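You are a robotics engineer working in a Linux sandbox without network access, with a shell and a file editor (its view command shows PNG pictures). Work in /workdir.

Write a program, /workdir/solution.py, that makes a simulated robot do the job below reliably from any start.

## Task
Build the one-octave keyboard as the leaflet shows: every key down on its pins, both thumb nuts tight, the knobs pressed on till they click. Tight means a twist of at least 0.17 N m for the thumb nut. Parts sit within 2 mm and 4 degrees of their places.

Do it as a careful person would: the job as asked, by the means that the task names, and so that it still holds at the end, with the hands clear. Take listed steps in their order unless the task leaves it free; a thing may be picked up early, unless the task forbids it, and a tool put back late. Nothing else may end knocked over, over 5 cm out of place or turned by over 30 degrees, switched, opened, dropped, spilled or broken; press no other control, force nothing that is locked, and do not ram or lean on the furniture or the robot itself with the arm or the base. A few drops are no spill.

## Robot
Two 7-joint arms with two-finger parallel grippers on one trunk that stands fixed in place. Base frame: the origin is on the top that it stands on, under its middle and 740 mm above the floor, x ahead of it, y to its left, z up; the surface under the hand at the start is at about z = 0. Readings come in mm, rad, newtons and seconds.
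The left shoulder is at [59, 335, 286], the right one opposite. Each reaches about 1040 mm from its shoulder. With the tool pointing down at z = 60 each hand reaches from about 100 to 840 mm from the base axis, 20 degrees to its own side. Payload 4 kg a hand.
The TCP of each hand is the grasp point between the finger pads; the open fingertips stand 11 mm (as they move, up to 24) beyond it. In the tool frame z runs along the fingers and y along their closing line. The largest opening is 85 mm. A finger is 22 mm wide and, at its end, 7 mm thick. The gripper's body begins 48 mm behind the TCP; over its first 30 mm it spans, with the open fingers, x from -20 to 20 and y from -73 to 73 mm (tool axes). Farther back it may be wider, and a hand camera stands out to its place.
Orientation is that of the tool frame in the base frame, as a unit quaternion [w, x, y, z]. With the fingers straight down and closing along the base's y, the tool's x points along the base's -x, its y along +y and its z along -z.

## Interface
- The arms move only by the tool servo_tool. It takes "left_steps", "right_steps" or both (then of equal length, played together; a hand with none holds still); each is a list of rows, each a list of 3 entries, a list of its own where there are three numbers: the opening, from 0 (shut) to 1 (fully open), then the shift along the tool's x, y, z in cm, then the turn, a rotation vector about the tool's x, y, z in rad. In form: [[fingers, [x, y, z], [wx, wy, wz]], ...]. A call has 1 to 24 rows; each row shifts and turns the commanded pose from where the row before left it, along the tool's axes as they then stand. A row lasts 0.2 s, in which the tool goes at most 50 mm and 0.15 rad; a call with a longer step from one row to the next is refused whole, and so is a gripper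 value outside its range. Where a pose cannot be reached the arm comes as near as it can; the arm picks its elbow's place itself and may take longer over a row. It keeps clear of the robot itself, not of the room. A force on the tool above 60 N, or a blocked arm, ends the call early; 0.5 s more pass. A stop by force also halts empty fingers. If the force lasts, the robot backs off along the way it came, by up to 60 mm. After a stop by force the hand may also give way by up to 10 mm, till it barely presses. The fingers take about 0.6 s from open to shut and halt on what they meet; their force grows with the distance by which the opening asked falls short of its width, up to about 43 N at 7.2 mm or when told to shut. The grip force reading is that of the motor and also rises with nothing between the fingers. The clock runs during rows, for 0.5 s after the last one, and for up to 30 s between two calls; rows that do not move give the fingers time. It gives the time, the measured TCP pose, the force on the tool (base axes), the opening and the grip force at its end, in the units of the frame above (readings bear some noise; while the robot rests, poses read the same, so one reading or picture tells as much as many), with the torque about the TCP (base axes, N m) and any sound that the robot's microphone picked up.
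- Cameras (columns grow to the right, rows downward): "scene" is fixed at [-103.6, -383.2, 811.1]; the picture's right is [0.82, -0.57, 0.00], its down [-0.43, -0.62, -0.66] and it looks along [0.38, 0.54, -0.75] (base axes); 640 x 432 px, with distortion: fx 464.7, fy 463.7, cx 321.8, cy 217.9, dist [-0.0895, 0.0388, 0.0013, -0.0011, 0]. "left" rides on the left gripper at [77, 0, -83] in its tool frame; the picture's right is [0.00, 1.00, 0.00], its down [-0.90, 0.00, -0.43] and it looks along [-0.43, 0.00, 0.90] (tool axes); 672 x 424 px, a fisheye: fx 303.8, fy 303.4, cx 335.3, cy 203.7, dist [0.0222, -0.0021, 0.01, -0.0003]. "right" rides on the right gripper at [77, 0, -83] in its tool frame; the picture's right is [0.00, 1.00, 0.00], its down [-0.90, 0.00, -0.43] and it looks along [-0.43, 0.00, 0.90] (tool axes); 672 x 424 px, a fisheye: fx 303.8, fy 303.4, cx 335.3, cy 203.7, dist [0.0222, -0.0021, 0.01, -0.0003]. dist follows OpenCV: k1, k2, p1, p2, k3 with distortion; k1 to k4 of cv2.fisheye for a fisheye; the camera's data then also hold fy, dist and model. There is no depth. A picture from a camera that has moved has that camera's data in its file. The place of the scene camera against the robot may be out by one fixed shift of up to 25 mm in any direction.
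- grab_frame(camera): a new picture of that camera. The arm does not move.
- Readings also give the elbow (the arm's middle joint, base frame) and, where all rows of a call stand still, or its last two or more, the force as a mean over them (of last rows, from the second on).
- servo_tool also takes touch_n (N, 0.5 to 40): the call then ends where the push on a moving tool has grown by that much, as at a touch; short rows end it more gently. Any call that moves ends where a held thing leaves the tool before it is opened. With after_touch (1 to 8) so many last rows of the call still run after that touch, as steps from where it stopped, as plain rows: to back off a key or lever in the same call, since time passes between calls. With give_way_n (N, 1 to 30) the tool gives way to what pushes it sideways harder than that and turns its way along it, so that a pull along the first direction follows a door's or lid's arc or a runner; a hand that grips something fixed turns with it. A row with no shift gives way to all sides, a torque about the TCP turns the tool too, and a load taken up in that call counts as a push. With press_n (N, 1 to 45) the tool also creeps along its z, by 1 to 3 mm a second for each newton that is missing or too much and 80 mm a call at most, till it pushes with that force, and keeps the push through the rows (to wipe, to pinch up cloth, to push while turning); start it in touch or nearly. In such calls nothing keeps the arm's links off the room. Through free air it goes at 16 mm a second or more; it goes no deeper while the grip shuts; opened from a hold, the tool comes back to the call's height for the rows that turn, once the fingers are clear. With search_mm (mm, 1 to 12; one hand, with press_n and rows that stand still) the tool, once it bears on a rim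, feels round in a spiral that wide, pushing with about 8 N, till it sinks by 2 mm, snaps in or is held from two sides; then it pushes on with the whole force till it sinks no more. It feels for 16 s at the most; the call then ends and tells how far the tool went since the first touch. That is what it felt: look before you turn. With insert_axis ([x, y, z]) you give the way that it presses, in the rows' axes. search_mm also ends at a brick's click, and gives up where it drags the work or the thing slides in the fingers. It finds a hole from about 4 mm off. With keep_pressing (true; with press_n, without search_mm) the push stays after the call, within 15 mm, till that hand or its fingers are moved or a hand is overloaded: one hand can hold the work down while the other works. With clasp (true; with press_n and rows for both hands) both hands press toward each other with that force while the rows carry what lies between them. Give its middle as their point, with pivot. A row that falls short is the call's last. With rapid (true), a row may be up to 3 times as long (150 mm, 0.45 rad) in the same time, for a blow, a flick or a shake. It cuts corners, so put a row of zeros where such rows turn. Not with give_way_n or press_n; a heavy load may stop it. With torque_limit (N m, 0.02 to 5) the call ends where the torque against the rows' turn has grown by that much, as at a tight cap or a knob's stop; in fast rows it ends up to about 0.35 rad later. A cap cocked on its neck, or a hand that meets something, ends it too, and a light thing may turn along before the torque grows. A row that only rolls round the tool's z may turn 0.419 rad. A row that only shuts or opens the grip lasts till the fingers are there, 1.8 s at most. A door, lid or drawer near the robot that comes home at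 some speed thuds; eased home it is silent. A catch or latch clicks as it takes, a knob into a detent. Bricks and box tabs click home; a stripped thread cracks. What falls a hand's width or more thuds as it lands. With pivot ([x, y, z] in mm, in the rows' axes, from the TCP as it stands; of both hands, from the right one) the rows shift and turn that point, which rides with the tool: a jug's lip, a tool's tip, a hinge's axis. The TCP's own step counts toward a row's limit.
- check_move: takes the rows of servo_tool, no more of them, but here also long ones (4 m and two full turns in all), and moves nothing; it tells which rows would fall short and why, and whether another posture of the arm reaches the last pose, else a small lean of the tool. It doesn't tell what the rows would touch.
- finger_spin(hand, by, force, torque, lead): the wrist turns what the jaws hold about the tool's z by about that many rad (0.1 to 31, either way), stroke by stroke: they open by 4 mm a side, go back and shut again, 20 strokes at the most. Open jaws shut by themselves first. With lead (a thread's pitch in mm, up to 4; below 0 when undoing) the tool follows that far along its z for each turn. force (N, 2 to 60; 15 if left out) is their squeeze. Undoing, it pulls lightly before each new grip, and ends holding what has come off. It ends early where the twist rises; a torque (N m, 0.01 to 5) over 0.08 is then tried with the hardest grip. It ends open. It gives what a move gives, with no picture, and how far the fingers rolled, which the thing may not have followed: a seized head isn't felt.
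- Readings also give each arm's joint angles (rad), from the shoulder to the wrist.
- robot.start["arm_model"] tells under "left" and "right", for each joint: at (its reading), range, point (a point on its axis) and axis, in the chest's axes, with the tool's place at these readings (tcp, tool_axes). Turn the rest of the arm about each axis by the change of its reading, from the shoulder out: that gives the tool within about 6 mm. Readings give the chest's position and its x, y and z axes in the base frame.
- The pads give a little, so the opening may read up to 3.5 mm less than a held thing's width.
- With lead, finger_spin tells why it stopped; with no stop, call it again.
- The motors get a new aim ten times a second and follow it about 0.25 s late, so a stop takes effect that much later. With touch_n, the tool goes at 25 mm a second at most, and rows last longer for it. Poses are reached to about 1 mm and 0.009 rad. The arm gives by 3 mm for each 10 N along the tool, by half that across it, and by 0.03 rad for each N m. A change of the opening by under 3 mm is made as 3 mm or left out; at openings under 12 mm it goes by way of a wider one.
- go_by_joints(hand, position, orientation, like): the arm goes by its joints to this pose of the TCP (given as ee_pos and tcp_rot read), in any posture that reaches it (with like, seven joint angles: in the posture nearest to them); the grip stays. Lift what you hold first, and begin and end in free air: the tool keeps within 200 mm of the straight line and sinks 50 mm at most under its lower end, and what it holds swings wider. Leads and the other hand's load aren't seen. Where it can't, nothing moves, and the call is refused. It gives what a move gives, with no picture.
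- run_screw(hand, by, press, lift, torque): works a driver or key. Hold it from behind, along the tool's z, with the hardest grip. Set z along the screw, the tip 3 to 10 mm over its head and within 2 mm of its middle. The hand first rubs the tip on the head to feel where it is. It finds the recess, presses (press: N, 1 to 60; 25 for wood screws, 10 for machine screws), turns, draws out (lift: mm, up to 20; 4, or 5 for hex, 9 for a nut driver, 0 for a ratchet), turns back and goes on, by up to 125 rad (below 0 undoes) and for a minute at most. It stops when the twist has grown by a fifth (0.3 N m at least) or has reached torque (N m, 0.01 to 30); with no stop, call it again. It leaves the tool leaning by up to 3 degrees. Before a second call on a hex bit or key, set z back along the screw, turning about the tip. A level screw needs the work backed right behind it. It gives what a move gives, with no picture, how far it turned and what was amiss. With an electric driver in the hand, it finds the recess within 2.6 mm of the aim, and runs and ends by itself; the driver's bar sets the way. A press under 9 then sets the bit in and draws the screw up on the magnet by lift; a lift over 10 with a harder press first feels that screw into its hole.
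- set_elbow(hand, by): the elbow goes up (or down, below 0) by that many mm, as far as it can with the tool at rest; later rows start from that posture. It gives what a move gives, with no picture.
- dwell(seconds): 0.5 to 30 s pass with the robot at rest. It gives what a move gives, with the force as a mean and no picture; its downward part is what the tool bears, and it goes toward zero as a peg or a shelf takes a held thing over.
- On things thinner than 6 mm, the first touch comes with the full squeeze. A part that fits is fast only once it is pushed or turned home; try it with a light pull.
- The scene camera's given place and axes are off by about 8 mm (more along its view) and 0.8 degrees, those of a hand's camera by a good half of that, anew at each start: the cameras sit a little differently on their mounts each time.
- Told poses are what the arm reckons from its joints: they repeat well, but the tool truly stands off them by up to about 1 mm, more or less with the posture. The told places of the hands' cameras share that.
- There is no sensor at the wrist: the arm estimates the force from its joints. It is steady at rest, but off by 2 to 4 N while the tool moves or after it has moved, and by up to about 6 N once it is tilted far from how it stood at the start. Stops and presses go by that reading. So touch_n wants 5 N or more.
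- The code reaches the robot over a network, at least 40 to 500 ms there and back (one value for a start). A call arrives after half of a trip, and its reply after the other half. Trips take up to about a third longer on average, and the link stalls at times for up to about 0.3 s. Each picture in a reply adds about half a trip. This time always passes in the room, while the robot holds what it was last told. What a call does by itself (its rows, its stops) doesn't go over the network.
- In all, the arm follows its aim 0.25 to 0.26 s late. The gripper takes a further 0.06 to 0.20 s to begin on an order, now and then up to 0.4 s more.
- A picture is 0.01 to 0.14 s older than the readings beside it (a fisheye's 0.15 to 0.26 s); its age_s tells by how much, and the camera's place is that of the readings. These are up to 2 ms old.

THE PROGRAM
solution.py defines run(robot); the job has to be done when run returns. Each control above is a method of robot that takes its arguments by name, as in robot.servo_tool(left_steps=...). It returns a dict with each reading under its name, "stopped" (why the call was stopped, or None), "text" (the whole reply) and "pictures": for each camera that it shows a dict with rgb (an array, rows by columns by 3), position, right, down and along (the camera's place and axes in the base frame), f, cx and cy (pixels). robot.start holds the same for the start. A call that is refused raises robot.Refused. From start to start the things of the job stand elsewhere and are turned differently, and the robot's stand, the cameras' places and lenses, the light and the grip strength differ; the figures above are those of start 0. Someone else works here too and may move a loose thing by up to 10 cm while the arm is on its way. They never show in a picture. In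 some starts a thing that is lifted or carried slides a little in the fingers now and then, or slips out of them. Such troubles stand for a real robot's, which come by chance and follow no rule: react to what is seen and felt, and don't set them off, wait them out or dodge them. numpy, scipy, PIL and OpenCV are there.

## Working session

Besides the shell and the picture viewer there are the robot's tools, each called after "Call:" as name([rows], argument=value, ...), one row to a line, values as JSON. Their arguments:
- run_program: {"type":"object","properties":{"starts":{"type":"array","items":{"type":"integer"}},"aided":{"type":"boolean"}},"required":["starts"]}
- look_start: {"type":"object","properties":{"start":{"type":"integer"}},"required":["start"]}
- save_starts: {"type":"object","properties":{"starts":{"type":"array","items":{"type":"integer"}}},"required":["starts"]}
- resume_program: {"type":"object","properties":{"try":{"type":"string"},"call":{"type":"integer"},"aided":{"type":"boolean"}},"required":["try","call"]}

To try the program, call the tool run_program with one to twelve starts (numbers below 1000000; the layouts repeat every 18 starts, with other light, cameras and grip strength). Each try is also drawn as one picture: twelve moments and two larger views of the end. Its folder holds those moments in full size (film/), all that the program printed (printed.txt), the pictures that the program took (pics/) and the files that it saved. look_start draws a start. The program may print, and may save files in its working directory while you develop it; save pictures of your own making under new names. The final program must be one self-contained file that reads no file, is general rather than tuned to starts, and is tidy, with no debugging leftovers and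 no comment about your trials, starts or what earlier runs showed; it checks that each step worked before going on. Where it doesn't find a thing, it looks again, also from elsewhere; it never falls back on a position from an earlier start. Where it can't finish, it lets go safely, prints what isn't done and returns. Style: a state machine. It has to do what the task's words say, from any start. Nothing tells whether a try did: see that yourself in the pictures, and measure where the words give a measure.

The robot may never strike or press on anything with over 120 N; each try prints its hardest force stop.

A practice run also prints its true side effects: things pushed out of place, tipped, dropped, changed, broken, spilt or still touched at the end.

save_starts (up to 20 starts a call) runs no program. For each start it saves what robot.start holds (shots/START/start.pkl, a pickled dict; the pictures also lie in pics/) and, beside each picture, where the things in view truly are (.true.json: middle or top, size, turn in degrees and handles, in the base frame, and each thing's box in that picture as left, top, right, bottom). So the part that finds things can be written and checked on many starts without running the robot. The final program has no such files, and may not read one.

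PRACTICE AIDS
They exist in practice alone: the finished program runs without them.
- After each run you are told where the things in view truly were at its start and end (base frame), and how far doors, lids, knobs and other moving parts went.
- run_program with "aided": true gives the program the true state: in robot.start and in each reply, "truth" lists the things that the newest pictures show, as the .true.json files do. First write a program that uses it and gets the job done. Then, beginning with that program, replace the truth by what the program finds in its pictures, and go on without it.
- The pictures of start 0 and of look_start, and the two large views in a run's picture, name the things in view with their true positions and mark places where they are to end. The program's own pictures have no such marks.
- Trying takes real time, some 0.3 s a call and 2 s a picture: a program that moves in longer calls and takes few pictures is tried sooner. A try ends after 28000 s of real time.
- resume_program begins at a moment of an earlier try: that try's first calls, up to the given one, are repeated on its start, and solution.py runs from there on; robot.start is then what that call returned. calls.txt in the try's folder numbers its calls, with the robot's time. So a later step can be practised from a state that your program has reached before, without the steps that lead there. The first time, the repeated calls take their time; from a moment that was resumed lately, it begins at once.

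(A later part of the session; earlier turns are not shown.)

Call:
run_program(starts=[0,1,3,4,6,7,8,9,15], aided=true)

```text
start 0: the program ran to its end; ended at 1047 s after 617 calls; force stops 0; side effects: none; picture: runs/011_start0/film.png
truly, at the start (base frame, mm): keyboard case middle [330.0, 80.0, 30.0], turned -90.0 degrees; white piano key middle [313.0, -132.0, 8.0], turned -95.0 degrees; white piano key middle [148.0, 150.0, 8.0], turned 83.0 degrees; white piano key middle [252.0, 407.0, 8.0], turned -103.0 degrees; white piano key middle [340.0, -255.0, 8.0], turned -88.0 degrees; white piano key middle [191.0, -133.0, 8.0], turned 8.0 degrees; white piano key middle [268.0, 335.0, 8.0], turned -95.0 degrees; white piano key middle [337.0, -195.0, 8.0], turned -87.0 degrees; white piano key middle [197.0, 259.0, 8.0], turned -117.0 degrees; black piano key middle [539.0, 406.0, 14.0], turned 96.0 degrees; black piano key middle [347.0, 256.0, 14.0], turned -118.0 degrees; black piano key middle [473.0, 219.0, 14.0], turned -109.0 degrees; black piano key middle [451.0, 325.0, 14.0], turned -102.0 degrees; black piano key middle [397.0, 460.0, 14.0], turned -166.0 degrees; top panel middle [468.0, 55.0, 16.0], turned -94.0 degrees; thumb nut middle [436.0, -260.0, 7.0], turned 3.0 degrees
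truly, at the end (base frame, mm): keyboard case middle [330.0, 79.0, 30.0], turned -90.0 degrees; white piano key middle [313.0, 162.0, 25.0], turned -90.0 degrees; white piano key middle [312.0, 68.0, 25.0], turned -90.0 degrees; white piano key middle [312.0, 21.0, 25.0], turned -90.0 degrees; white piano key middle [312.0, 91.0, 25.0], turned -90.0 degrees; white piano key middle [312.0, 138.0, 25.0], turned -90.0 degrees; white piano key middle [312.0, 44.0, 25.0], turned -90.0 degrees; white piano key middle [312.0, 115.0, 25.0], turned -90.0 degrees; white piano key middle [312.0, -3.0, 25.0], turned -90.0 degrees; black piano key middle [335.0, 33.0, 31.0], turned -90.0 degrees; black piano key middle [336.0, 126.0, 31.0], turned -90.0 degrees; black piano key middle [336.0, 150.0, 31.0], turned -90.0 degrees; black piano key middle [335.0, 79.0, 31.0], turned -90.0 degrees; black piano key middle [335.0, 56.0, 31.0], turned -90.0 degrees; top panel middle [385.0, 79.0, 41.0], turned -91.0 degrees; thumb nut middle [431.0, 152.0, 7.0], turned -152.0 degrees
white key F: something is in the way of the fingers

start 1: the program ran to its end; ended at 1317 s after 652 calls; force stops 0; side effects: none; picture: runs/011_start1/film.png
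truly, at the start (base frame, mm): keyboard case middle [330.0, 80.0, 30.0], turned -90.0 degrees; white piano key middle [388.0, -84.0, 8.0], turned 115.0 degrees; white piano key middle [160.0, 211.0, 8.0], turned 92.0 degrees; white piano key middle [159.0, 400.0, 8.0], turned -97.0 degrees; white piano key middle [269.0, -238.0, 8.0], turned -94.0 degrees; white piano key middle [148.0, -6.0, 8.0], turned -71.0 degrees; white piano key middle [317.0, 350.0, 8.0], turned -84.0 degrees; white piano key middle [180.0, -158.0, 8.0], turned -92.0 degrees; white piano key middle [232.0, 270.0, 8.0], turned -83.0 degrees; black piano key middle [591.0, 359.0, 14.0], turned -106.0 degrees; black piano key middle [448.0, 253.0, 14.0], turned 76.0 degrees; black piano key middle [579.0, 429.0, 14.0], turned 63.0 degrees; black piano key middle [400.0, 448.0, 14.0], turned -151.0 degrees; black piano key middle [475.0, 352.0, 14.0], turned -157.0 degrees; top panel middle [487.0, 82.0, 16.0], turned -91.0 degrees; thumb nut middle [593.0, -215.0, 7.0], turned 10.0 degrees
truly, at the end (base frame, mm): keyboard case middle [330.0, 80.0, 30.0], turned -90.0 degrees; white piano key middle [313.0, 162.0, 25.0], turned -90.0 degrees; white piano key middle [313.0, 44.0, 25.0], turned -90.0 degrees; white piano key middle [313.0, 21.0, 25.0], turned -90.0 degrees; white piano key middle [312.0, 92.0, 25.0], turned -90.0 degrees; white piano key middle [312.0, 68.0, 25.0], turned -90.0 degrees; white piano key middle [312.0, 138.0, 25.0], turned -90.0 degrees; white piano key middle [312.0, 115.0, 25.0], turned -90.0 degrees; white piano key middle [313.0, -3.0, 25.0], turned -90.0 degrees; black piano key middle [335.0, 56.0, 31.0], turned -90.0 degrees; black piano key middle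 [335.0, 150.0, 31.0], turned -90.0 degrees; black piano key middle [336.0, 33.0, 31.0], turned -90.0 degrees; black piano key middle [335.0, 79.0, 31.0], turned -90.0 degrees; black piano key middle [335.0, 127.0, 31.0], turned -90.0 degrees; top panel middle [386.0, 79.0, 41.0], turned -90.0 degrees; thumb nut middle [394.0, 176.0, 54.0], turned -141.0 degrees
right thumb nut: the fingers did not get it

start 3: the program ran to its end; ended at 1213 s after 609 calls; force stops 0; side effects: none; picture: runs/011_start3/film.png
truly, at the start (base frame, mm): keyboard case middle [213.0, 114.0, 30.0], turned 5.0 degrees; white piano key middle [322.0, -126.0, 8.0], turned -94.0 degrees; white piano key middle [184.0, 351.0, 8.0], turned 162.0 degrees; white piano key middle [440.0, 463.0, 8.0], turned 54.0 degrees; white piano key middle [133.0, -221.0, 8.0], turned -110.0 degrees; white piano key middle [300.0, -13.0, 8.0], turned -89.0 degrees; white piano key middle [299.0, 305.0, 8.0], turned -94.0 degrees; white piano key middle [323.0, -205.0, 8.0], turned -67.0 degrees; white piano key middle [369.0, 255.0, 8.0], turned -85.0 degrees; black piano key middle [384.0, 62.0, 14.0], turned 3.0 degrees; black piano key middle [289.0, 397.0, 14.0], turned 120.0 degrees; black piano key middle [479.0, 245.0, 14.0], turned -37.0 degrees; black piano key middle [427.0, 322.0, 14.0], turned -102.0 degrees; black piano key middle [489.0, 389.0, 14.0], turned -92.0 degrees; top panel middle [480.0, 80.0, 16.0], turned -90.0 degrees; thumb nut middle [437.0, -321.0, 7.0], turned 46.0 degrees
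truly, at the end (base frame, mm): keyboard case middle [213.0, 115.0, 30.0], turned 5.0 degrees; white piano key middle [132.0, 90.0, 25.0], turned 4.0 degrees; white piano key middle [250.0, 100.0, 25.0], turned 5.0 degrees; white piano key middle [273.0, 102.0, 25.0], turned 5.0 degrees; white piano key middle [203.0, 96.0, 25.0], turned 5.0 degrees; white piano key middle [156.0, 92.0, 25.0], turned 5.0 degrees; white piano key middle [226.0, 98.0, 25.0], turned 5.0 degrees; white piano key middle [180.0, 95.0, 25.0], turned 5.0 degrees; white piano key middle [296.0, 104.0, 25.0], turned 5.0 degrees; black piano key middle [143.0, 115.0, 31.0], turned 5.0 degrees; black piano key middle [213.0, 121.0, 31.0], turned 5.0 degrees; black piano key middle [166.0, 116.0, 31.0], turned 5.0 degrees; black piano key middle [259.0, 124.0, 31.0], turned 5.0 degrees; black piano key middle [236.0, 122.0, 31.0], turned 5.0 degrees; top panel middle [208.0, 170.0, 41.0], turned 5.0 degrees; thumb nut middle [303.0, 187.0, 54.0], turned 62.0 degrees

start 4: the program ran to its end; ended at 1126 s after 602 calls; force stops 0; side effects: none; picture: runs/011_start4/film.png
truly, at the start (base frame, mm): keyboard case middle [332.0, -23.0, 30.0], turned -87.0 degrees; white piano key middle [337.0, -192.0, 8.0], turned -80.0 degrees; white piano key middle [271.0, 123.0, 8.0], turned 91.0 degrees; white piano key middle [306.0, 289.0, 8.0], turned -90.0 degrees; white piano key middle [231.0, -333.0, 8.0], turned -82.0 degrees; white piano key middle [169.0, 45.0, 8.0], turned -171.0 degrees; white piano key middle [313.0, 235.0, 8.0], turned -90.0 degrees; white piano key middle [320.0, -272.0, 8.0], turned -79.0 degrees; white piano key middle [247.0, 183.0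, 8.0], turned -86.0 degrees; black piano key middle [555.0, 267.0, 14.0], turned 100.0 degrees; black piano key middle [470.0, 219.0, 14.0], turned -76.0 degrees; black piano key middle [135.0, 231.0, 14.0], turned -35.0 degrees; black piano key middle [488.0, 341.0, 14.0], turned 130.0 degrees; black piano key middle [383.0, 364.0, 14.0], turned -18.0 degrees; top panel middle [478.0, -7.0, 16.0], turned -86.0 degrees; thumb nut middle [472.0, -357.0, 7.0], turned 71.0 degrees
truly, at the end (base frame, mm): keyboard case middle [332.0, -23.0, 30.0], turned -87.0 degrees; white piano key middle [310.0, 58.0, 25.0], turned -87.0 degrees; white piano key middle [316.0, -60.0, 25.0], turned -87.0 degrees; white piano key middle [317.0, -83.0, 25.0], turned -87.0 degrees; white piano key middle [314.0, -13.0, 25.0], turned -87.0 degrees; white piano key middle [315.0, -36.0, 25.0], turned -87.0 degrees; white piano key middle [311.0, 34.0, 25.0], turned -87.0 degrees; white piano key middle [312.0, 11.0, 25.0], turned -87.0 degrees; white piano key middle [319.0, -107.0, 25.0], turned -87.0 degrees; black piano key middle [340.0, -70.0, 31.0], turned -87.0 degrees; black piano key middle [334.0, 47.0, 31.0], turned -87.0 degrees; black piano key middle [335.0, 23.0, 31.0], turned -87.0 degrees; black piano key middle [339.0, -47.0, 31.0], turned -87.0 degrees; black piano key middle [338.0, -23.0, 31.0], turned -87.0 degrees; top panel middle [387.0, -20.0, 41.0], turned -87.0 degrees; thumb nut middle [401.0, -116.0, 57.0], turned 132.0 degrees

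start 6: the program ran to its end; ended at 916 s after 508 calls; force stops 0; side effects: none; picture: runs/011_start6/film.png
truly, at the start (base frame, mm): keyboard case middle [329.0, -26.0, 30.0], turned -86.0 degrees; white piano key middle [294.0, -220.0, 8.0], turned -86.0 degrees; white piano key middle [316.0, 130.0, 8.0], turned -98.0 degrees; white piano key middle [292.0, 304.0, 8.0], turned -114.0 degrees; white piano key middle [246.0, -341.0, 8.0], turned -93.0 degrees; white piano key middle [331.0, -176.0, 8.0], turned -90.0 degrees; white piano key middle [294.0, 234.0, 8.0], turned -86.0 degrees; white piano key middle [305.0, -293.0, 8.0], turned -88.0 degrees; white piano key middle [309.0, 179.0, 8.0], turned -90.0 degrees; black piano key middle [573.0, 303.0, 14.0], turned -150.0 degrees; black piano key middle [447.0, 169.0, 14.0], turned -103.0 degrees; black piano key middle [400.0, 247.0, 14.0], turned -9.0 degrees; black piano key middle [468.0, 366.0, 14.0], turned 57.0 degrees; black piano key middle [461.0, 260.0, 14.0], turned 39.0 degrees; top panel middle [476.0, -9.0, 16.0], turned -86.0 degrees; thumb nut middle [433.0, -341.0, 7.0], turned -57.0 degrees
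truly, at the end (base frame, mm): keyboard case middle [329.0, -26.0, 30.0], turned -86.0 degrees; white piano key middle [306.0, 54.0, 25.0], turned -86.0 degrees; white piano key middle [316.0, 130.0, 8.0], turned -98.0 degrees; white piano key middle [310.0, 8.0, 25.0], turned -87.0 degrees; white piano key middle [262.0, -322.0, 8.0], turned 101.0 degrees; white piano key middle [308.0, 31.0, 25.0], turned -86.0 degrees; white piano key middle [294.0, 234.0, 8.0], turned -86.0 degrees; white piano key middle [305.0, -295.0, 8.0], turned -84.0 degrees; white piano key middle [309.0, 179.0, 8.0], turned -90.0 degrees; black piano key middle [573.0, 303.0, 14.0], turned -150.0 degrees; black piano key middle [447.0, 169.0, 14.0], turned -103.0 degrees; black piano key middle [400.0, 247.0, 14.0], turned -9.0 degrees; black piano key middle [468.0, 366.0, 14.0], turned 57.0 degrees; black piano key middle [461.0, 260.0, 14.0], turned 39.0 degrees; top panel middle [476.0, -9.0, 16.0], turned -86.0 degrees; thumb nut middle [433.0, -341.0, 7.0], turned -57.0 degrees
white key C: it slipped from the fingers
white key C: the fingers did not get it
white key E: something is in the way of the fingers
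white key E: not as it was seen before
white key E: the fingers did not get it
white key F: not to be seen
white key F: not to be seen
white key F: not to be seen
white key F: not to be seen
white key F: not to be seen
white key F: not to be seen
white key F: not to be seen
Not done: white key F, white key G, white key A, white key B, white key C', black key C#, black key D#, black key F#, black key G#, black key A#, panel, left thumb nut, right thumb nut, pitch knob, tone knob, level knob

start 7: the program ran to its end; ended at 1221 s after 644 calls; force stops 0; side effects: none; picture: runs/011_start7/film.png
truly, at the start (base frame, mm): keyboard case middle [338.0, 33.0, 30.0], turned -93.0 degrees; white piano key middle [402.0, -184.0, 8.0], turned 94.0 degrees; white piano key middle [318.0, 219.0, 8.0], turned -97.0 degrees; white piano key middle [308.0, 371.0, 8.0], turned -102.0 degrees; white piano key middle [380.0, -296.0, 8.0], turned -81.0 degrees; white piano key middle [172.0, -6.0, 8.0], turned 178.0 degrees; white piano key middle [324.0, 285.0, 8.0], turned -86.0 degrees; white piano key middle [300.0, -234.0, 8.0], turned 90.0 degrees; white piano key middle [152.0, 139.0, 8.0], turned 20.0 degrees; black piano key middle [567.0, 311.0, 14.0], turned -32.0 degrees; black piano key middle [443.0, 220.0, 14.0], turned -121.0 degrees; black piano key middle [441.0, 399.0, 14.0], turned -173.0 degrees; black piano key middle [464.0, 311.0, 14.0], turned -102.0 degrees; black piano key middle [514.0, 391.0, 14.0], turned -2.0 degrees; top panel middle [480.0, 30.0, 16.0], turned -90.0 degrees; thumb nut middle [301.0, -143.0, 7.0], turned -60.0 degrees
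truly, at the end (base frame, mm): keyboard case middle [338.0, 33.0, 30.0], turned -93.0 degrees; white piano key middle [324.0, 116.0, 25.0], turned -92.0 degrees; white piano key middle [323.0, 92.0, 25.0], turned -92.0 degrees; white piano key middle [317.0, -25.0, 25.0], turned -92.0 degrees; white piano key middle [321.0, 45.0, 25.0], turned -92.0 degrees; white piano key middle [318.0, -2.0, 25.0], turned -93.0 degrees; white piano key middle [319.0, 22.0, 25.0], turned -92.0 degrees; white piano key middle [321.0, 69.0, 25.0], turned -93.0 degrees; white piano key middle [316.0, -49.0, 25.0], turned -93.0 degrees; black piano key middle [342.0, 9.0, 31.0], turned -92.0 degrees; black piano key middle [346.0, 102.0, 31.0], turned -93.0 degrees; black piano key middle [342.0, 32.0, 31.0], turned -93.0 degrees; black piano key middle [341.0, -14.0, 31.0], turned -93.0 degrees; black piano key middle [345.0, 79.0, 31.0], turned -93.0 degrees; top panel middle [392.0, 30.0, 41.0], turned -93.0 degrees; thumb nut middle [406.0, 126.0, 54.0], turned -41.0 degrees
white key E: no longer where it was
black key F#: not as it was seen before
black key A#: not as it was seen before

start 8: the program ran to its end; ended at 1173 s after 679 calls; force stops 0; side effects: none; picture: runs/011_start8/film.png
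truly, at the start (base frame, mm): keyboard case middle [281.0, -41.0, 30.0], turned -93.0 degrees; white piano key middle [385.0, -342.0, 8.0], turned 180.0 degrees; white piano key middle [203.0, 110.0, 8.0], turned -89.0 degrees; white piano key middle [298.0, 318.0, 8.0], turned -92.0 degrees; white piano key middle [64.0, -129.0, 8.0], turned 172.0 degrees; white piano key middle [134.0, 18.0, 8.0], turned -23.0 degrees; white piano key middle [262.0, 259.0, 8.0], turned -90.0 degrees; white piano key middle [194.0, -287.0, 8.0], turned -90.0 degrees; white piano key middle [275.0, 164.0, 8.0], turned -90.0 degrees; black piano key middle [371.0, 384.0, 14.0], turned -65.0 degrees; black piano key middle [427.0, 193.0, 14.0], turned 80.0 degrees; black piano key middle [502.0, 249.0, 14.0], turned -17.0 degrees; black piano key middle [54.0, 141.0, 14.0], turned -28.0 degrees; black piano key middle [424.0, 270.0, 14.0], turned 69.0 degrees; top panel middle [439.0, 26.0, 16.0], turned -91.0 degrees; thumb nut middle [212.0, -202.0, 7.0], turned -51.0 degrees
truly, at the end (base frame, mm): keyboard case middle [281.0, -41.0, 30.0], turned -93.0 degrees; white piano key middle [264.0, -27.0, 25.0], turned -93.0 degrees; white piano key middle [268.0, 19.0, 25.0], turned -94.0 degrees; white piano key middle [260.0, -98.0, 25.0], turned -93.0 degrees; white piano key middle [268.0, 43.0, 25.0], turned -94.0 degrees; white piano key middle [262.0, -74.0, 25.0], turned -93.0 degrees; white piano key middle [263.0, -51.0, 25.0], turned -93.0 degrees; white piano key middle [266.0, -5.0, 25.0], turned -94.0 degrees; white piano key middle [259.0, -121.0, 25.0], turned -93.0 degrees; black piano key middle [283.0, -88.0, 31.0], turned -94.0 degrees; black piano key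 middle [290.0, 6.0, 31.0], turned -93.0 degrees; black piano key middle [285.0, -64.0, 31.0], turned -94.0 degrees; black piano key middle [291.0, 29.0, 31.0], turned -94.0 degrees; black piano key middle [287.0, -41.0, 31.0], turned -93.0 degrees; top panel middle [337.0, -43.0, 41.0], turned -94.0 degrees; oscillator knob middle [393.0, 636.0, 103.0], turned to 0.0 degrees (shut 0.0, open 270.0)
truly, parts that move: oscillator knob turns from 0 (shut) to 270 (open) degrees: 0 at the start, 0 to 0 on the way, 0 at the end
level knob: does not go on its pins

start 9: the program ran to its end; ended at 354 s after 238 calls; force stops 0; side effects: none; picture: runs/011_start9/film.png
truly, at the start (base frame, mm): keyboard case middle [275.0, -19.0, 30.0], turned -10.0 degrees; white piano key middle [207.0, -237.0, 8.0], turned -88.0 degrees; white piano key middle [266.0, 130.0, 8.0], turned -102.0 degrees; white piano key middle [486.0, 268.0, 8.0], turned -170.0 degrees; white piano key middle [302.0, -345.0, 8.0], turned -99.0 degrees; white piano key middle [266.0, -180.0, 8.0], turned -90.0 degrees; white piano key middle [420.0, 386.0, 8.0], turned 75.0 degrees; white piano key middle [282.0, -289.0, 8.0], turned -89.0 degrees; white piano key middle [309.0, 187.0, 8.0], turned -90.0 degrees; black piano key middle [435.0, 144.0, 14.0], turned -90.0 degrees; black piano key middle [448.0, 179.0, 14.0], turned -90.0 degrees; black piano key middle [422.0, 249.0, 14.0], turned -163.0 degrees; black piano key middle [154.0, 155.0, 14.0], turned 136.0 degrees; black piano key middle [283.0, 246.0, 14.0], turned -121.0 degrees; top panel middle [459.0, -60.0, 16.0], turned -92.0 degrees; thumb nut middle [531.0, -308.0, 7.0], turned 89.0 degrees
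truly, at the end (base frame, mm): keyboard case middle [275.0, -19.0, 30.0], turned -10.0 degrees; white piano key middle [191.0, -22.0, 25.0], turned -10.0 degrees; white piano key middle [284.0, -39.0, 25.0], turned -10.0 degrees; white piano key middle [486.0, 268.0, 8.0], turned -170.0 degrees; white piano key middle [260.0, -35.0, 25.0], turned -10.0 degrees; white piano key middle [214.0, -26.0, 25.0], turned -10.0 degrees; white piano key middle [420.0, 386.0, 8.0], turned 75.0 degrees; white piano key middle [238.0, -31.0, 25.0], turned -10.0 degrees; white piano key middle [309.0, 187.0, 8.0], turned -90.0 degrees; black piano key middle [435.0, 144.0, 14.0], turned -90.0 degrees; black piano key middle [448.0, 179.0, 14.0], turned -90.0 degrees; black piano key middle [422.0, 249.0, 14.0], turned -163.0 degrees; black piano key middle [154.0, 155.0, 14.0], turned 136.0 degrees; black piano key middle [283.0, 246.0, 14.0], turned -121.0 degrees; top panel middle [459.0, -60.0, 16.0], turned -92.0 degrees; thumb nut middle [531.0, -308.0, 7.0], turned 89.0 degrees
white key A: something is in the way of the fingers
white key A: something is in the way of the fingers
white key A: something is in the way of the fingers
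white key A: something is in the way of the fingers
white key A: something is in the way of the fingers
white key A: something is in the way of the fingers
white key A: something is in the way of the fingers
Not done: white key A, white key B, white key C', black key C#, black key D#, black key F#, black key G#, black key A#, panel, left thumb nut, right thumb nut, pitch knob, tone knob, level knob

start 15: the program ran to its end; ended at 1304 s after 634 calls; force stops 0; side effects: none; picture: runs/011_start15/film.png
truly, at the start (base frame, mm): keyboard case middle [343.0, -12.0, 30.0], turned -89.0 degrees; white piano key middle [640.0, -283.0, 8.0], turned 62.0 degrees; white piano key middle [282.0, 134.0, 8.0], turned -91.0 degrees; white piano key middle [235.0, 281.0, 8.0], turned -89.0 degrees; white piano key middle [346.0, -341.0, 8.0], turned -105.0 degrees; white piano key middle [91.0, -159.0, 8.0], turned -45.0 degrees; white piano key middle [311.0, 233.0, 8.0], turned -97.0 degrees; white piano key middle [328.0, -272.0, 8.0], turned -90.0 degrees; white piano key middle [325.0, 178.0, 8.0], turned -91.0 degrees; black piano key middle [479.0, 151.0, 14.0], turned -8.0 degrees; black piano key middle [550.0, 290.0, 14.0], turned 12.0 degrees; black piano key middle [456.0, 236.0, 14.0], turned -63.0 degrees; black piano key middle [457.0, 336.0, 14.0], turned -69.0 degrees; black piano key middle [370.0, 337.0, 14.0], turned -8.0 degrees; top panel middle [480.0, -20.0, 16.0], turned -90.0 degrees; thumb nut middle [435.0, -252.0, 7.0], turned 124.0 degrees
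truly, at the end (base frame, mm): keyboard case middle [343.0, -12.0, 30.0], turned -89.0 degrees; white piano key middle [325.0, -1.0, 25.0], turned -89.0 degrees; white piano key middle [325.0, 46.0, 25.0], turned -89.0 degrees; white piano key middle [325.0, 23.0, 25.0], turned -89.0 degrees; white piano key middle [324.0, 70.0, 25.0], turned -89.0 degrees; white piano key middle [326.0, -48.0, 25.0], turned -89.0 degrees; white piano key middle [325.0, -24.0, 25.0], turned -89.0 degrees; white piano key middle [327.0, -72.0, 25.0], turned -89.0 degrees; white piano key middle [327.0, -95.0, 25.0], turned -89.0 degrees; black piano key middle [350.0, -59.0, 31.0], turned -89.0 degrees; black piano key middle [349.0, -36.0, 31.0], turned -89.0 degrees; black piano key middle [347.0, 58.0, 31.0], turned -89.0 degrees; black piano key middle [349.0, -12.0, 31.0], turned -89.0 degrees; black piano key middle [347.0, 35.0, 31.0], turned -89.0 degrees; top panel middle [398.0, -11.0, 41.0], turned -89.0 degrees; thumb nut middle [409.0, -107.0, 54.0], turned 99.0 degrees
white key E: the fingers did not get it
```

```bash
cd /workdir; for s in 0 1 3 4 7 8 15; do echo "--- $s"; sed -n '/chosen left thumb/,$p' runs/011_start$s/log.txt | grep -E "finger_spin|inserted|checked|!!" | head -14 | sed -e "s/{'by'[^}]*}//" -e 's/J \[[^]]*\]//' -e 's/F \[[^]]*\]//' | cut -c1-200; done
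```

```text
--- 0
  >> inserted 13.65 [-0.56  0.88 -0.01  6.1   0.58  0.91] [-1.3  0.  -0.3]
#489 l finger_spin  t=693.2 [395.2, 174.4, 84.7]  gap 0.0/34  ['fingers rolled: 5.411', 'strokes: 2', 'stopped: the grip shut on nothing']
#490 l finger_spin  t=695.3 [395.2, 174.4, 84.7]  gap 0.0/34  ['fingers rolled: 0.0', 'strokes: 0', 'stopped: the jaws are shut, and hold nothing']
#491 l finger_spin  t=697.4 [395.2, 174.4, 84.7]  gap 0.0/35  ['fingers rolled: 0.0', 'strokes: 0', 'stopped: the jaws are shut, and hold nothing']
#492 l finger_spin  t=699.4 [395.2, 174.4, 84.7]  gap 0.0/34  ['fingers rolled: 0.0', 'strokes: 0', 'stopped: the jaws are shut, and hold nothing']
#493 l finger_spin  t=701.5 [395.2, 174.4, 84.7]  gap 0.0/34  ['fingers rolled: 0.0', 'strokes: 0', 'stopped: the jaws are shut, and hold nothing']
#494 l finger_spin  t=703.6 [395.2, 174.4, 84.7]  gap 0.0/35  ['fingers rolled: 0.0', 'strokes: 0', 'stopped: the jaws are shut, and hold nothing']
  >> checked [ 0.26 -0.05 -0.01  0.    0.01 -0.  ] 0.15 0.06
  >> inserted 6.36 [-0.1  -0.43 -0.   -1.19 -1.19  1.58] [2.  1.5 2.3]
#518 r finger_spin  t=797.7 [394.7, -17.1, 80.1]  gap 34.4/0  ['fingers rolled: 15.708', 'strokes: 6']
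#519 r finger_spin  t=867.9 [394.0, -17.0, 79.1]  gap 34.4/0  ['fingers rolled: 15.708', 'strokes: 6']
#520 r finger_spin  t=914.9 [394.3, -17.6, 78.5]  gap 34.4/0  ['fingers rolled: 6.51', 'strokes: 5', 'stopped: the twist at the wrist rose to the torque asked for']
  >> checked [ 0.11 -0.21  0.93  0.02  0.02 -0.02] 0.79 0.51
  >> inserted 1.52 [-0.94 -0.11 -0.01 -4.2  -2.59  1.75] [0.  1.6 3.5]
--- 1
  >> inserted 5.86 [ 0.58  0.77 -0.01  4.27 -2.12 -1.84] [-1.2  0.9  0.1]
#485 l finger_spin  t=794.4 [394.2, 175.1, 79.7]  gap 35.1/0  ['fingers rolled: 14.312', 'strokes: 6']
#486 l finger_spin  t=865.4 [394.3, 174.8, 78.2]  gap 34.3/0  ['fingers rolled: 15.708', 'strokes: 6']
#487 l finger_spin  t=916.0 [394.1, 176.1, 77.0]  gap 34.3/0  ['fingers rolled: 7.767', 'strokes: 5', 'stopped: the twist at the wrist rose to the torque asked for']
  >> checked [-0.53  0.24  0.83 -0.02 -0.03  0.  ] 0.85 0.61
!! right thumb nut: the fingers did not get it
  >> inserted 6.63 [ 0.1   0.09 -0.   -4.01  0.3   0.17] [-0.4  0.6  1.6]
#556 r finger_spin  t=1077.5 [394.0, -16.6, 78.9]  gap 34.3/0  ['fingers rolled: 17.977', 'strokes: 6']
#557 r finger_spin  t=1149.8 [393.8, -16.4, 77.4]  gap 34.3/0  ['fingers rolled: 16.581', 'strokes: 6']
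#558 r finger_spin  t=1184.6 [394.5, -16.4, 76.5]  gap 34.3/0  ['fingers rolled: 3.368', 'strokes: 4', 'stopped: the twist at the wrist rose to the torque asked for']
  >> checked [-0.04 -0.3  -0.14  0.03  0.01 -0.02] 0.77 0.45
  >> inserted 1.28 [-0.01 -0.28 -0.   -3.73  4.17 -0.22] [0.8 0.6 3.3]
  >> checked [ 0.14  0.2   0.38 -0.01 -0.01 -0.04] 1.00 0.68
  >> inserted 1.13 [-0.48 -0.2  -0.    3.18  5.02 -0.56] [0.4 1.6 4.2]
--- 3
  >> inserted 6.71 [ 0.05  0.3  -0.   -0.35 -1.42 -6.15] [-1.1 -0.3  1. ]
#488 r finger_spin  t=756.9 [111.8, 170.8, 79.2]  gap 35.2/0  ['fingers rolled: 14.661', 'strokes: 6']
#489 r finger_spin  t=827.0 [111.3, 170.6, 76.3]  gap 34.5/0  ['fingers rolled: 15.708', 'strokes: 6']
#490 r finger_spin  t=877.1 [111.2, 170.7, 75.2]  gap 34.5/0  ['fingers rolled: 7.645', 'strokes: 5', 'stopped: the twist at the wrist rose to the torque asked for']
  >> checked [ 0.12  0.15  1.27 -0.02  0.02 -0.01] 0.82 0.60
  >> inserted 5.83 [ 0.43 -0.31 -0.   -3.6   4.78 -5.39] [ 0.1 -0.6  1.8]
#512 r finger_spin  t=967.2 [303.0, 187.2, 78.3]  gap 34.5/0  ['fingers rolled: 17.977', 'strokes: 6']
#513 r finger_spin  t=1037.8 [302.6, 187.5, 75.9]  gap 34.5/0  ['fingers rolled: 16.057', 'strokes: 6']
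#514 r finger_spin  t=1081.8 [303.1, 187.6, 75.5]  gap 34.5/0  ['fingers rolled: 4.067', 'strokes: 5', 'stopped: the twist at the wrist rose to the torque asked for']
  >> checked [ 0.35  0.02  0.47 -0.    0.03  0.01] 0.84 0.61
  >> inserted 0.97 [-0.   -0.01 -0.    3.4   1.26 -0.27] [ 0.2 -0.7  2.6]
  >> checked [-0.17  0.15 -0.15  0.01 -0.02 -0.  ] 0.97 0.72
  >> inserted 0.96 [ 0.02 -0.1  -0.    1.32  3.51  5.01] [-1.2 -0.9  4.7]
  >> checked [ 0.01 -0.29  0.38  0.01  0.01  0.03] 0.97 0.76
--- 4
  >> inserted 5.96 [ 0.22 -0.16 -0.   -0.09  0.22 -0.08] [-1.9 -1.6  1.3]
#475 r finger_spin  t=704.3 [389.7, 76.3, 79.8]  gap 34.6/0  ['fingers rolled: 15.01', 'strokes: 6']
#476 r finger_spin  t=773.5 [389.7, 76.5, 78.0]  gap 34.6/0  ['fingers rolled: 15.708', 'strokes: 6']
#477 r finger_spin  t=823.0 [389.7, 76.1, 77.3]  gap 34.6/0  ['fingers rolled: 7.208', 'strokes: 5', 'stopped: the twist at the wrist rose to the torque asked for']
  >> checked [ 0.52  0.34  0.31 -0.02  0.03 -0.01] 0.89 0.60
  >> inserted 13.93 [-0.07  0.33 -0.    0.42 -0.59  5.41] [-1.2 -2.3 -0.5]
#499 r finger_spin  t=911.3 [401.6, -115.1, 87.3]  gap 36.0/0  ['fingers rolled: 12.898', 'strokes: 6']
#500 r finger_spin  t=984.6 [400.6, -114.6, 88.6]  gap 0.0/22  ['fingers rolled: 11.694', 'strokes: 6', 'stopped: the grip shut on nothing']
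#501 r finger_spin  t=986.6 [400.6, -114.6, 88.6]  gap 0.0/22  ['fingers rolled: 0.0', 'strokes: 0', 'stopped: the jaws are shut, and hold nothing']
#502 r finger_spin  t=988.7 [400.6, -114.6, 88.6]  gap 0.0/22  ['fingers rolled: 0.0', 'strokes: 0', 'stopped: the jaws are shut, and hold nothing']
#503 r finger_spin  t=990.8 [400.6, -114.6, 88.6]  gap 0.0/22  ['fingers rolled: 0.0', 'strokes: 0', 'stopped: the jaws are shut, and hold nothing']
#504 r finger_spin  t=992.9 [400.6, -114.6, 88.6]  gap 0.0/22  ['fingers rolled: 0.0', 'strokes: 0', 'stopped: the jaws are shut, and hold nothing']
  >> checked [ 0.4   0.42  4.2  -0.02  0.02 -0.05] 0.93 0.65
  >> inserted 1.37 [-0.17 -0.13  0.01 -2.92  2.11  1.42] [-1.7 -2.3  4.8]
--- 7
  >> inserted 6.81 [ 0.57 -0.38 -0.02  0.79 -3.07  0.57] [2.2 1.4 1.5]
#522 l finger_spin  t=776.9 [406.2, 125.4, 78.8]  gap 36.0/0  ['fingers rolled: 16.581', 'strokes: 6']
#523 l finger_spin  t=847.2 [405.7, 124.6, 76.8]  gap 35.6/0  ['fingers rolled: 15.708', 'strokes: 6']
#524 l finger_spin  t=886.9 [405.3, 125.2, 76.7]  gap 36.4/0  ['fingers rolled: 5.847', 'strokes: 4', 'stopped: the twist at the wrist rose to the torque asked for']
  >> checked [-0.14  0.41 -1.03 -0.04 -0.01 -0.02] 0.77 0.56
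  >> inserted 5.95 [-0.15  0.07  0.   -1.86  4.21 -0.97] [2.5 1.1 0.9]
#546 l finger_spin  t=981.8 [396.5, -67.2, 79.1]  gap 35.6/0  ['fingers rolled: 16.93', 'strokes: 6']
#547 l finger_spin  t=1051.8 [396.7, -67.3, 77.5]  gap 35.3/0  ['fingers rolled: 15.708', 'strokes: 6']
#548 l finger_spin  t=1090.9 [396.6, -66.5, 76.9]  gap 34.4/0  ['fingers rolled: 5.864', 'strokes: 4', 'stopped: the twist at the wrist rose to the torque asked for']
  >> checked [-0.21 -0.31  0.21  0.01 -0.02 -0.01] 0.87 0.65
  >> inserted 0.60 [-0.91  0.48 -0.   -3.52  3.3   3.39] [3.5 2.9 2.9]
  >> checked [ 0.22  0.25  0.5  -0.02  0.02  0.02] 0.95 0.74
  >> inserted 0.94 [ 0.05  0.23 -0.    1.36 -1.5  -0.23] [2.1 0.2 0.3]
  >> checked [-0.16 -0.04 -0.09 -0.02 -0.01 -0.04] 0.99 0.75
--- 8
  >> inserted 7.10 [ 0.15 -0.14 -0.   -1.93 -2.18  1.68] [-0.4 -0.4  2.4]
#475 l finger_spin  t=755.2 [350.8, 51.1, 80.5]  gap 34.3/0  ['fingers rolled: 15.708', 'strokes: 6']
#476 l finger_spin  t=826.0 [350.9, 49.8, 79.5]  gap 34.3/0  ['fingers rolled: 15.708', 'strokes: 6']
#477 l finger_spin  t=873.5 [351.1, 50.8, 79.4]  gap 34.3/0  ['fingers rolled: 6.51', 'strokes: 5', 'stopped: the twist at the wrist rose to the torque asked for']
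  >> checked [-0.05 -0.13  0.57  0.   -0.   -0.04] 0.87 0.61
  >> inserted 12.16 [-0.13 -0.2  -0.   -0.84  1.   -2.88] [-1.1 -0.7  2.4]
#498 l finger_spin  t=917.6 [343.2, -139.5, 85.0]  gap 0.0/22  ['fingers rolled: 1.745', 'strokes: 2', 'stopped: the grip shut on nothing']
#499 l finger_spin  t=919.8 [343.2, -139.5, 85.0]  gap 0.0/22  ['fingers rolled: 0.0', 'strokes: 0', 'stopped: the jaws are shut, and hold nothing']
#500 l finger_spin  t=921.9 [343.2, -139.5, 85.0]  gap 0.0/22  ['fingers rolled: 0.0', 'strokes: 0', 'stopped: the jaws are shut, and hold nothing']
#501 l finger_spin  t=924.1 [343.2, -139.5, 85.0]  gap 0.0/22  ['fingers rolled: 0.0', 'strokes: 0', 'stopped: the jaws are shut, and hold nothing']
#502 l finger_spin  t=926.2 [343.2, -139.5, 85.0]  gap 0.0/22  ['fingers rolled: 0.0', 'strokes: 0', 'stopped: the jaws are shut, and hold nothing']
#503 l finger_spin  t=928.4 [343.2, -139.5, 85.0]  gap 0.0/22  ['fingers rolled: 0.0', 'strokes: 0', 'stopped: the jaws are shut, and hold nothing']
  >> checked [-0.15 -0.1  -0.62  0.01 -0.01 -0.  ] 0.11 0.04
  >> inserted 1.20 [-0.02  0.06  0.    5.48 -1.8  -0.26] [-0.9 -0.5  5.2]
--- 15
  >> inserted 5.79 [ 0.54 -0.07 -0.   -4.01 -4.84 -5.65] [ 1.8  0.3 -0.2]
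#514 l finger_spin  t=849.4 [405.6, 84.7, 78.6]  gap 34.4/0  ['fingers rolled: 16.93', 'strokes: 6']
#515 l finger_spin  t=919.7 [405.6, 84.7, 76.3]  gap 34.4/0  ['fingers rolled: 15.708', 'strokes: 6']
#516 l finger_spin  t=958.0 [405.2, 84.9, 76.2]  gap 34.4/0  ['fingers rolled: 5.411', 'strokes: 4', 'stopped: the twist at the wrist rose to the torque asked for']
  >> checked [-0.05 -0.22 -0.08  0.01 -0.01 -0.01] 0.69 0.49
  >> inserted 6.81 [ 0.45  0.04  0.   -2.66 -3.93 -2.27] [ 1.6 -0.5 -1. ]
#538 l finger_spin  t=1048.3 [408.8, -107.4, 79.8]  gap 36.4/0  ['fingers rolled: 15.882', 'strokes: 6']
#539 l finger_spin  t=1118.9 [408.6, -106.9, 77.7]  gap 34.4/0  ['fingers rolled: 15.708', 'strokes: 6']
#540 l finger_spin  t=1167.0 [408.7, -107.8, 75.8]  gap 34.4/0  ['fingers rolled: 6.51', 'strokes: 5', 'stopped: the twist at the wrist rose to the torque asked for']
  >> checked [ 0.32 -0.15  0.13  0.02  0.01  0.01] 0.70 0.51
  >> inserted 1.88 [ 0.59  0.07  0.    0.37  1.6  -6.54] [0.3 0.9 1.6]
  >> checked [-0.1   0.02  0.11 -0.   -0.01 -0.  ] 0.92 0.73
  >> inserted 1.70 [ 0.25  0.1   0.    4.01  0.54 -0.65] [-1.   0.5  3. ]
  >> checked [-0.05  0.02  0.19 -0.01 -0.02 -0.04] 0.95 0.69
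```

```bash
cd /workdir && sed -n '/chosen white key C/,/1 done/p' runs/011_start6/log.txt | sed -e 's/J \[[^]]*\]//' | grep -v "^    <" | grep -vE "^#[0-9]+ (look|. [0-9]+ rows  t=.* gap 8[45])" | cut -c1-210 | head -40; echo; grep -E "^!!|>> (chosen|seen|held|checked|things)" runs/011_start6/log.txt | cut -c1-200 | sed -n 8,30p
```

```text
  >> chosen white key C left <white key0 [ 246.24 -341.08    0.12] yaw -92.06 rv [ 0. -1.] m0.63> grip [-2.8  15.   32.96] yaw 1.57 pitch 0.00 open 31 rel 0 cost 0.33
== approach (0 done) real 300 cpu 52
#59 l 24 rows  t=122.0 [260.6, -338.7, 124.4] F [-0.7, 0.3, -0.4] gap 31.2/0  
#60 l 3 rows  t=123.2 [260.4, -338.1, 87.6] F [0.8, 0.7, -1.3] gap 31.2/0  
  >> seen <white key0 [ 246.58 -340.48    0.81] yaw -92.39 rv [ 0. -1.] m0.82> [-0.61  0.32  0.69  0.13  0.01 -5.71]
== grip (0 done) real 309 cpu 53
#62 l 2 rows {'touch_n': 9} t=126.1 [261.4, -338.1, 53.2] F [3.4, 0.6, -0.2] gap 31.2/0  
#63 l 2 rows {'touch_n': 9} t=127.6 [262.2, -338.2, 36.7] F [1.1, -1.0, -0.1] gap 31.2/0  
#64 l 2 rows {'touch_n': 9} t=128.6 [261.9, -338.6, 33.9] F [1.7, -0.1, 0.2] gap 31.2/0  
#65 l 2 rows {'touch_n': 9} t=129.7 [261.1, -338.2, 33.9] F [1.2, 0.1, 1.4] gap 31.2/0  
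#66 l 2 rows {'touch_n': 9} t=130.7 [262.0, -338.5, 33.9] F [1.7, 0.7, 0.5] gap 31.2/0  
#67 l 1 rows  t=131.9 [262.1, -338.5, 34.1] F [1.5, 0.3, -0.6] gap 16.8/23  
== carry (0 done) real 318 cpu 53
#69 l 12 rows  t=133.6 [268.4, -292.4, 104.6] F [1.6, -0.8, -1.4] gap 0.0/18  ['stopped in row 4 (left hand): the held thing left the tool; the commanded pose is now the measured one']
== dropped (0 done) real 321 cpu 53
#70 l 3 rows  t=134.8 [268.1, -292.0, 164.4] F [1.2, -0.2, 0.0] gap 0.0/17  
!! white key C: it slipped from the fingers
== survey (0 done) real 322 cpu 53
== take_stock (0 done) real 381 cpu 54
  >> things [<panel [475.45  -8.2   17.37] yaw -85.97 rv [-1. -0.] m0.62>,
== choose (0 done) real 422 cpu 95
  >> chosen white key C right <white key0 [ 293.88 -219.83    0.01] yaw -85.50 rv [-0.  0.] m0.55> grip [-2.8  15.   32.96] yaw 4.71 pitch 0.00 open 25 rel 0 cost 1.09
== approach (0 done) real 451 cpu 95
#106 r 24 rows  t=206.5 [302.0, -206.9, 138.5] F [-0.7, -0.4, 0.4] gap 24.8/0  
#107 r 5 rows  t=208.1 [307.5, -216.2, 88.7] F [0.7, -0.7, 0.7] gap 24.8/0  
  >> seen <white key0 [ 294.14 -219.74    0.32] yaw -85.49 rv [-0.  1.] m0.78> [-0.07  0.27  0.31  0.18 -0.02  0.24]
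== grip (0 done) real 459 cpu 96
#109 r 2 rows {'touch_n': 9} t=211.0 [308.9, -216.4, 53.2] F [0.5, 0.1, 0.9] gap 24.8/0  
#110 r 2 rows {'touch_n': 9} t=212.5 [309.0, -216.1, 37.1] F [0.0, -0.4, 0.7] gap 24.8/0  
#111 r 2 rows {'touch_n': 9} t=213.5 [308.2, -215.3, 32.5] F [1.1, -0.4, 0.7] gap 24.8/0  
#112 r 2 rows {'touch_n': 9} t=214.6 [309.6, -215.7, 33.6] F [1.0, -0.3, -0.4] gap 24.8/0  
#113 r 2 rows {'touch_n': 9} t=215.6 [309.5, -215.7, 33.6] F [1.0, -0.3, -0.4] gap 24.8/0  
#114 r 1 rows  t=216.8 [308.7, -215.5, 33.7] F [0.9, -0.6, -0.9] gap 0.0/18  
#115 r 1 rows  t=218.0 [308.7, -215.5, 33.7] F [0.9, -0.5, -0.9] gap 24.8/0  
#116 r 3 rows  t=219.3 [308.8, -216.0, 93.3] F [0.2, 0.0, -0.9] gap 24.8/0  
!! white key C: the fingers did not get it
== survey (0 done) real 473 cpu 96
#118 r 21 rows  t=224.2 [182.0, -647.0, 299.0] F [0.1, 0.0, -0.2] gap 24.8/0  
== take_stock (0 done) real 559 cpu 96
  >> things [<panel [475.71  -8.3   17.08] yaw -85.89 rv [-1.  0.] m0.64>,

!! white key C: the fingers did not get it
  >> things [<panel [475.71  -8.3   17.08] yaw -85.89 rv [-1.  0.] m0.64>,
  >> chosen white key C left <white key0 [ 214.63 -237.45   -1.7 ] yaw -84.24 rv [ 0. -0.] m0.71> grip [-2.8  15.   32.96] yaw 1.57 pitch 0.00 open 31 rel 0 cost 0.55
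  >> seen <white key0 [ 214.52 -236.54   -0.94] yaw -84.08 rv [ 0. -0.] m0.84> [-0.91 -0.02  0.75  0.1   0.    2.83]
  >> held [-0.05 -0.14 -0.08  6.71 -0.13 -1.49] 0.98 0.76 case [ 0.52 -0.06 -1.31 -0.27  0.62  1.11] 0.89 536
  >> checked [ 0.11 -0.32  0.67 -5.49  1.9  -1.79] 0.98 0.74
  >> chosen white key D left <white key1 [ 331.08 -175.88   -1.21] yaw -90.29 rv [0. 0.] m0.62> grip [ 0.   15.   33.06] yaw 1.57 pitch 0.00 open 25 rel 2 cost 0.14
  >> seen <white key1 [ 330.76 -175.29   -1.18] yaw -90.05 rv [ 0. -0.] m0.79> [-0.59 -0.32  0.03 -0.29 -0.02  4.12]
  >> held [-0.11 -0.87  0.28  8.69 -0.13 -3.07] 0.97 0.75 case [-0.02 -0.22 -0.02 -0.07  0.17 -0.1 ] 0.90 547
  >> checked [ 0.21 -0.02  0.48  3.69  4.52  0.55] 0.97 0.69
  >> chosen white key E left <white key2 [ 305.3  -292.69   -1.23] yaw -87.78 rv [0. 1.] m0.56> grip [ 2.8  15.   32.96] yaw 4.71 pitch 0.00 open 31 rel 2 cost 0.28
  >> seen <white key2 [ 305.27 -291.65   -0.78] yaw -87.77 rv [0. 0.] m0.65> [-1.05  0.01  0.45 -0.18 -0.03  0.18]
!! white key E: something is in the way of the fingers
  >> chosen white key E left <white key2 [ 305.27 -291.65   -0.78] yaw -87.77 rv [0. 0.] m0.56> grip [ 2.8  15.   32.96] yaw 1.57 pitch 0.00 open 31 rel 2 cost 0.27
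  >> seen <white key2 [ 303.02 -282.15   -0.81] yaw -85.23 rv [0. 0.] m0.82> [-9.58 -1.88 -0.03 -0.2   0.03 44.23]
!! white key E: not as it was seen before
  >> chosen white key E left <white key2 [ 303.02 -282.15   -0.81] yaw -85.23 rv [0. 0.] m0.56> grip [ 2.8  15.   32.96] yaw 1.57 pitch 0.00 open 31 rel 2 cost 0.15
  >> seen <white key2 [ 303.23 -282.2    -0.77] yaw -85.28 rv [ 0. -0.] m0.83> [ 0.07  0.2   0.04 -0.22  0.02 -0.84]
!! white key E: the fingers did not get it
  >> things [<panel [475.38  -8.58  17.73] yaw -85.78 rv [-1. -0.] m0.62>,
  >> chosen white key E right <white key2 [289.95 302.92   2.36] yaw -113.80 rv [-0.  0.] m0.52> grip [ 2.8  15.   32.96] yaw 1.57 pitch 0.00 open 31 rel 2 cost 0.18
  >> seen <white key2 [290.93 304.01   1.38] yaw -113.88 rv [-0.  0.] m0.81> [-1.39  0.45 -0.98 -0.16 -0.01 -1.29]
  >> held [-0.03 -0.1  -0.81  8.21 -0.06  2.12] 1.00 0.81 case [ 0.54  0.07  1.08  0.31 -0.78 -0.94] 0.92 582
```

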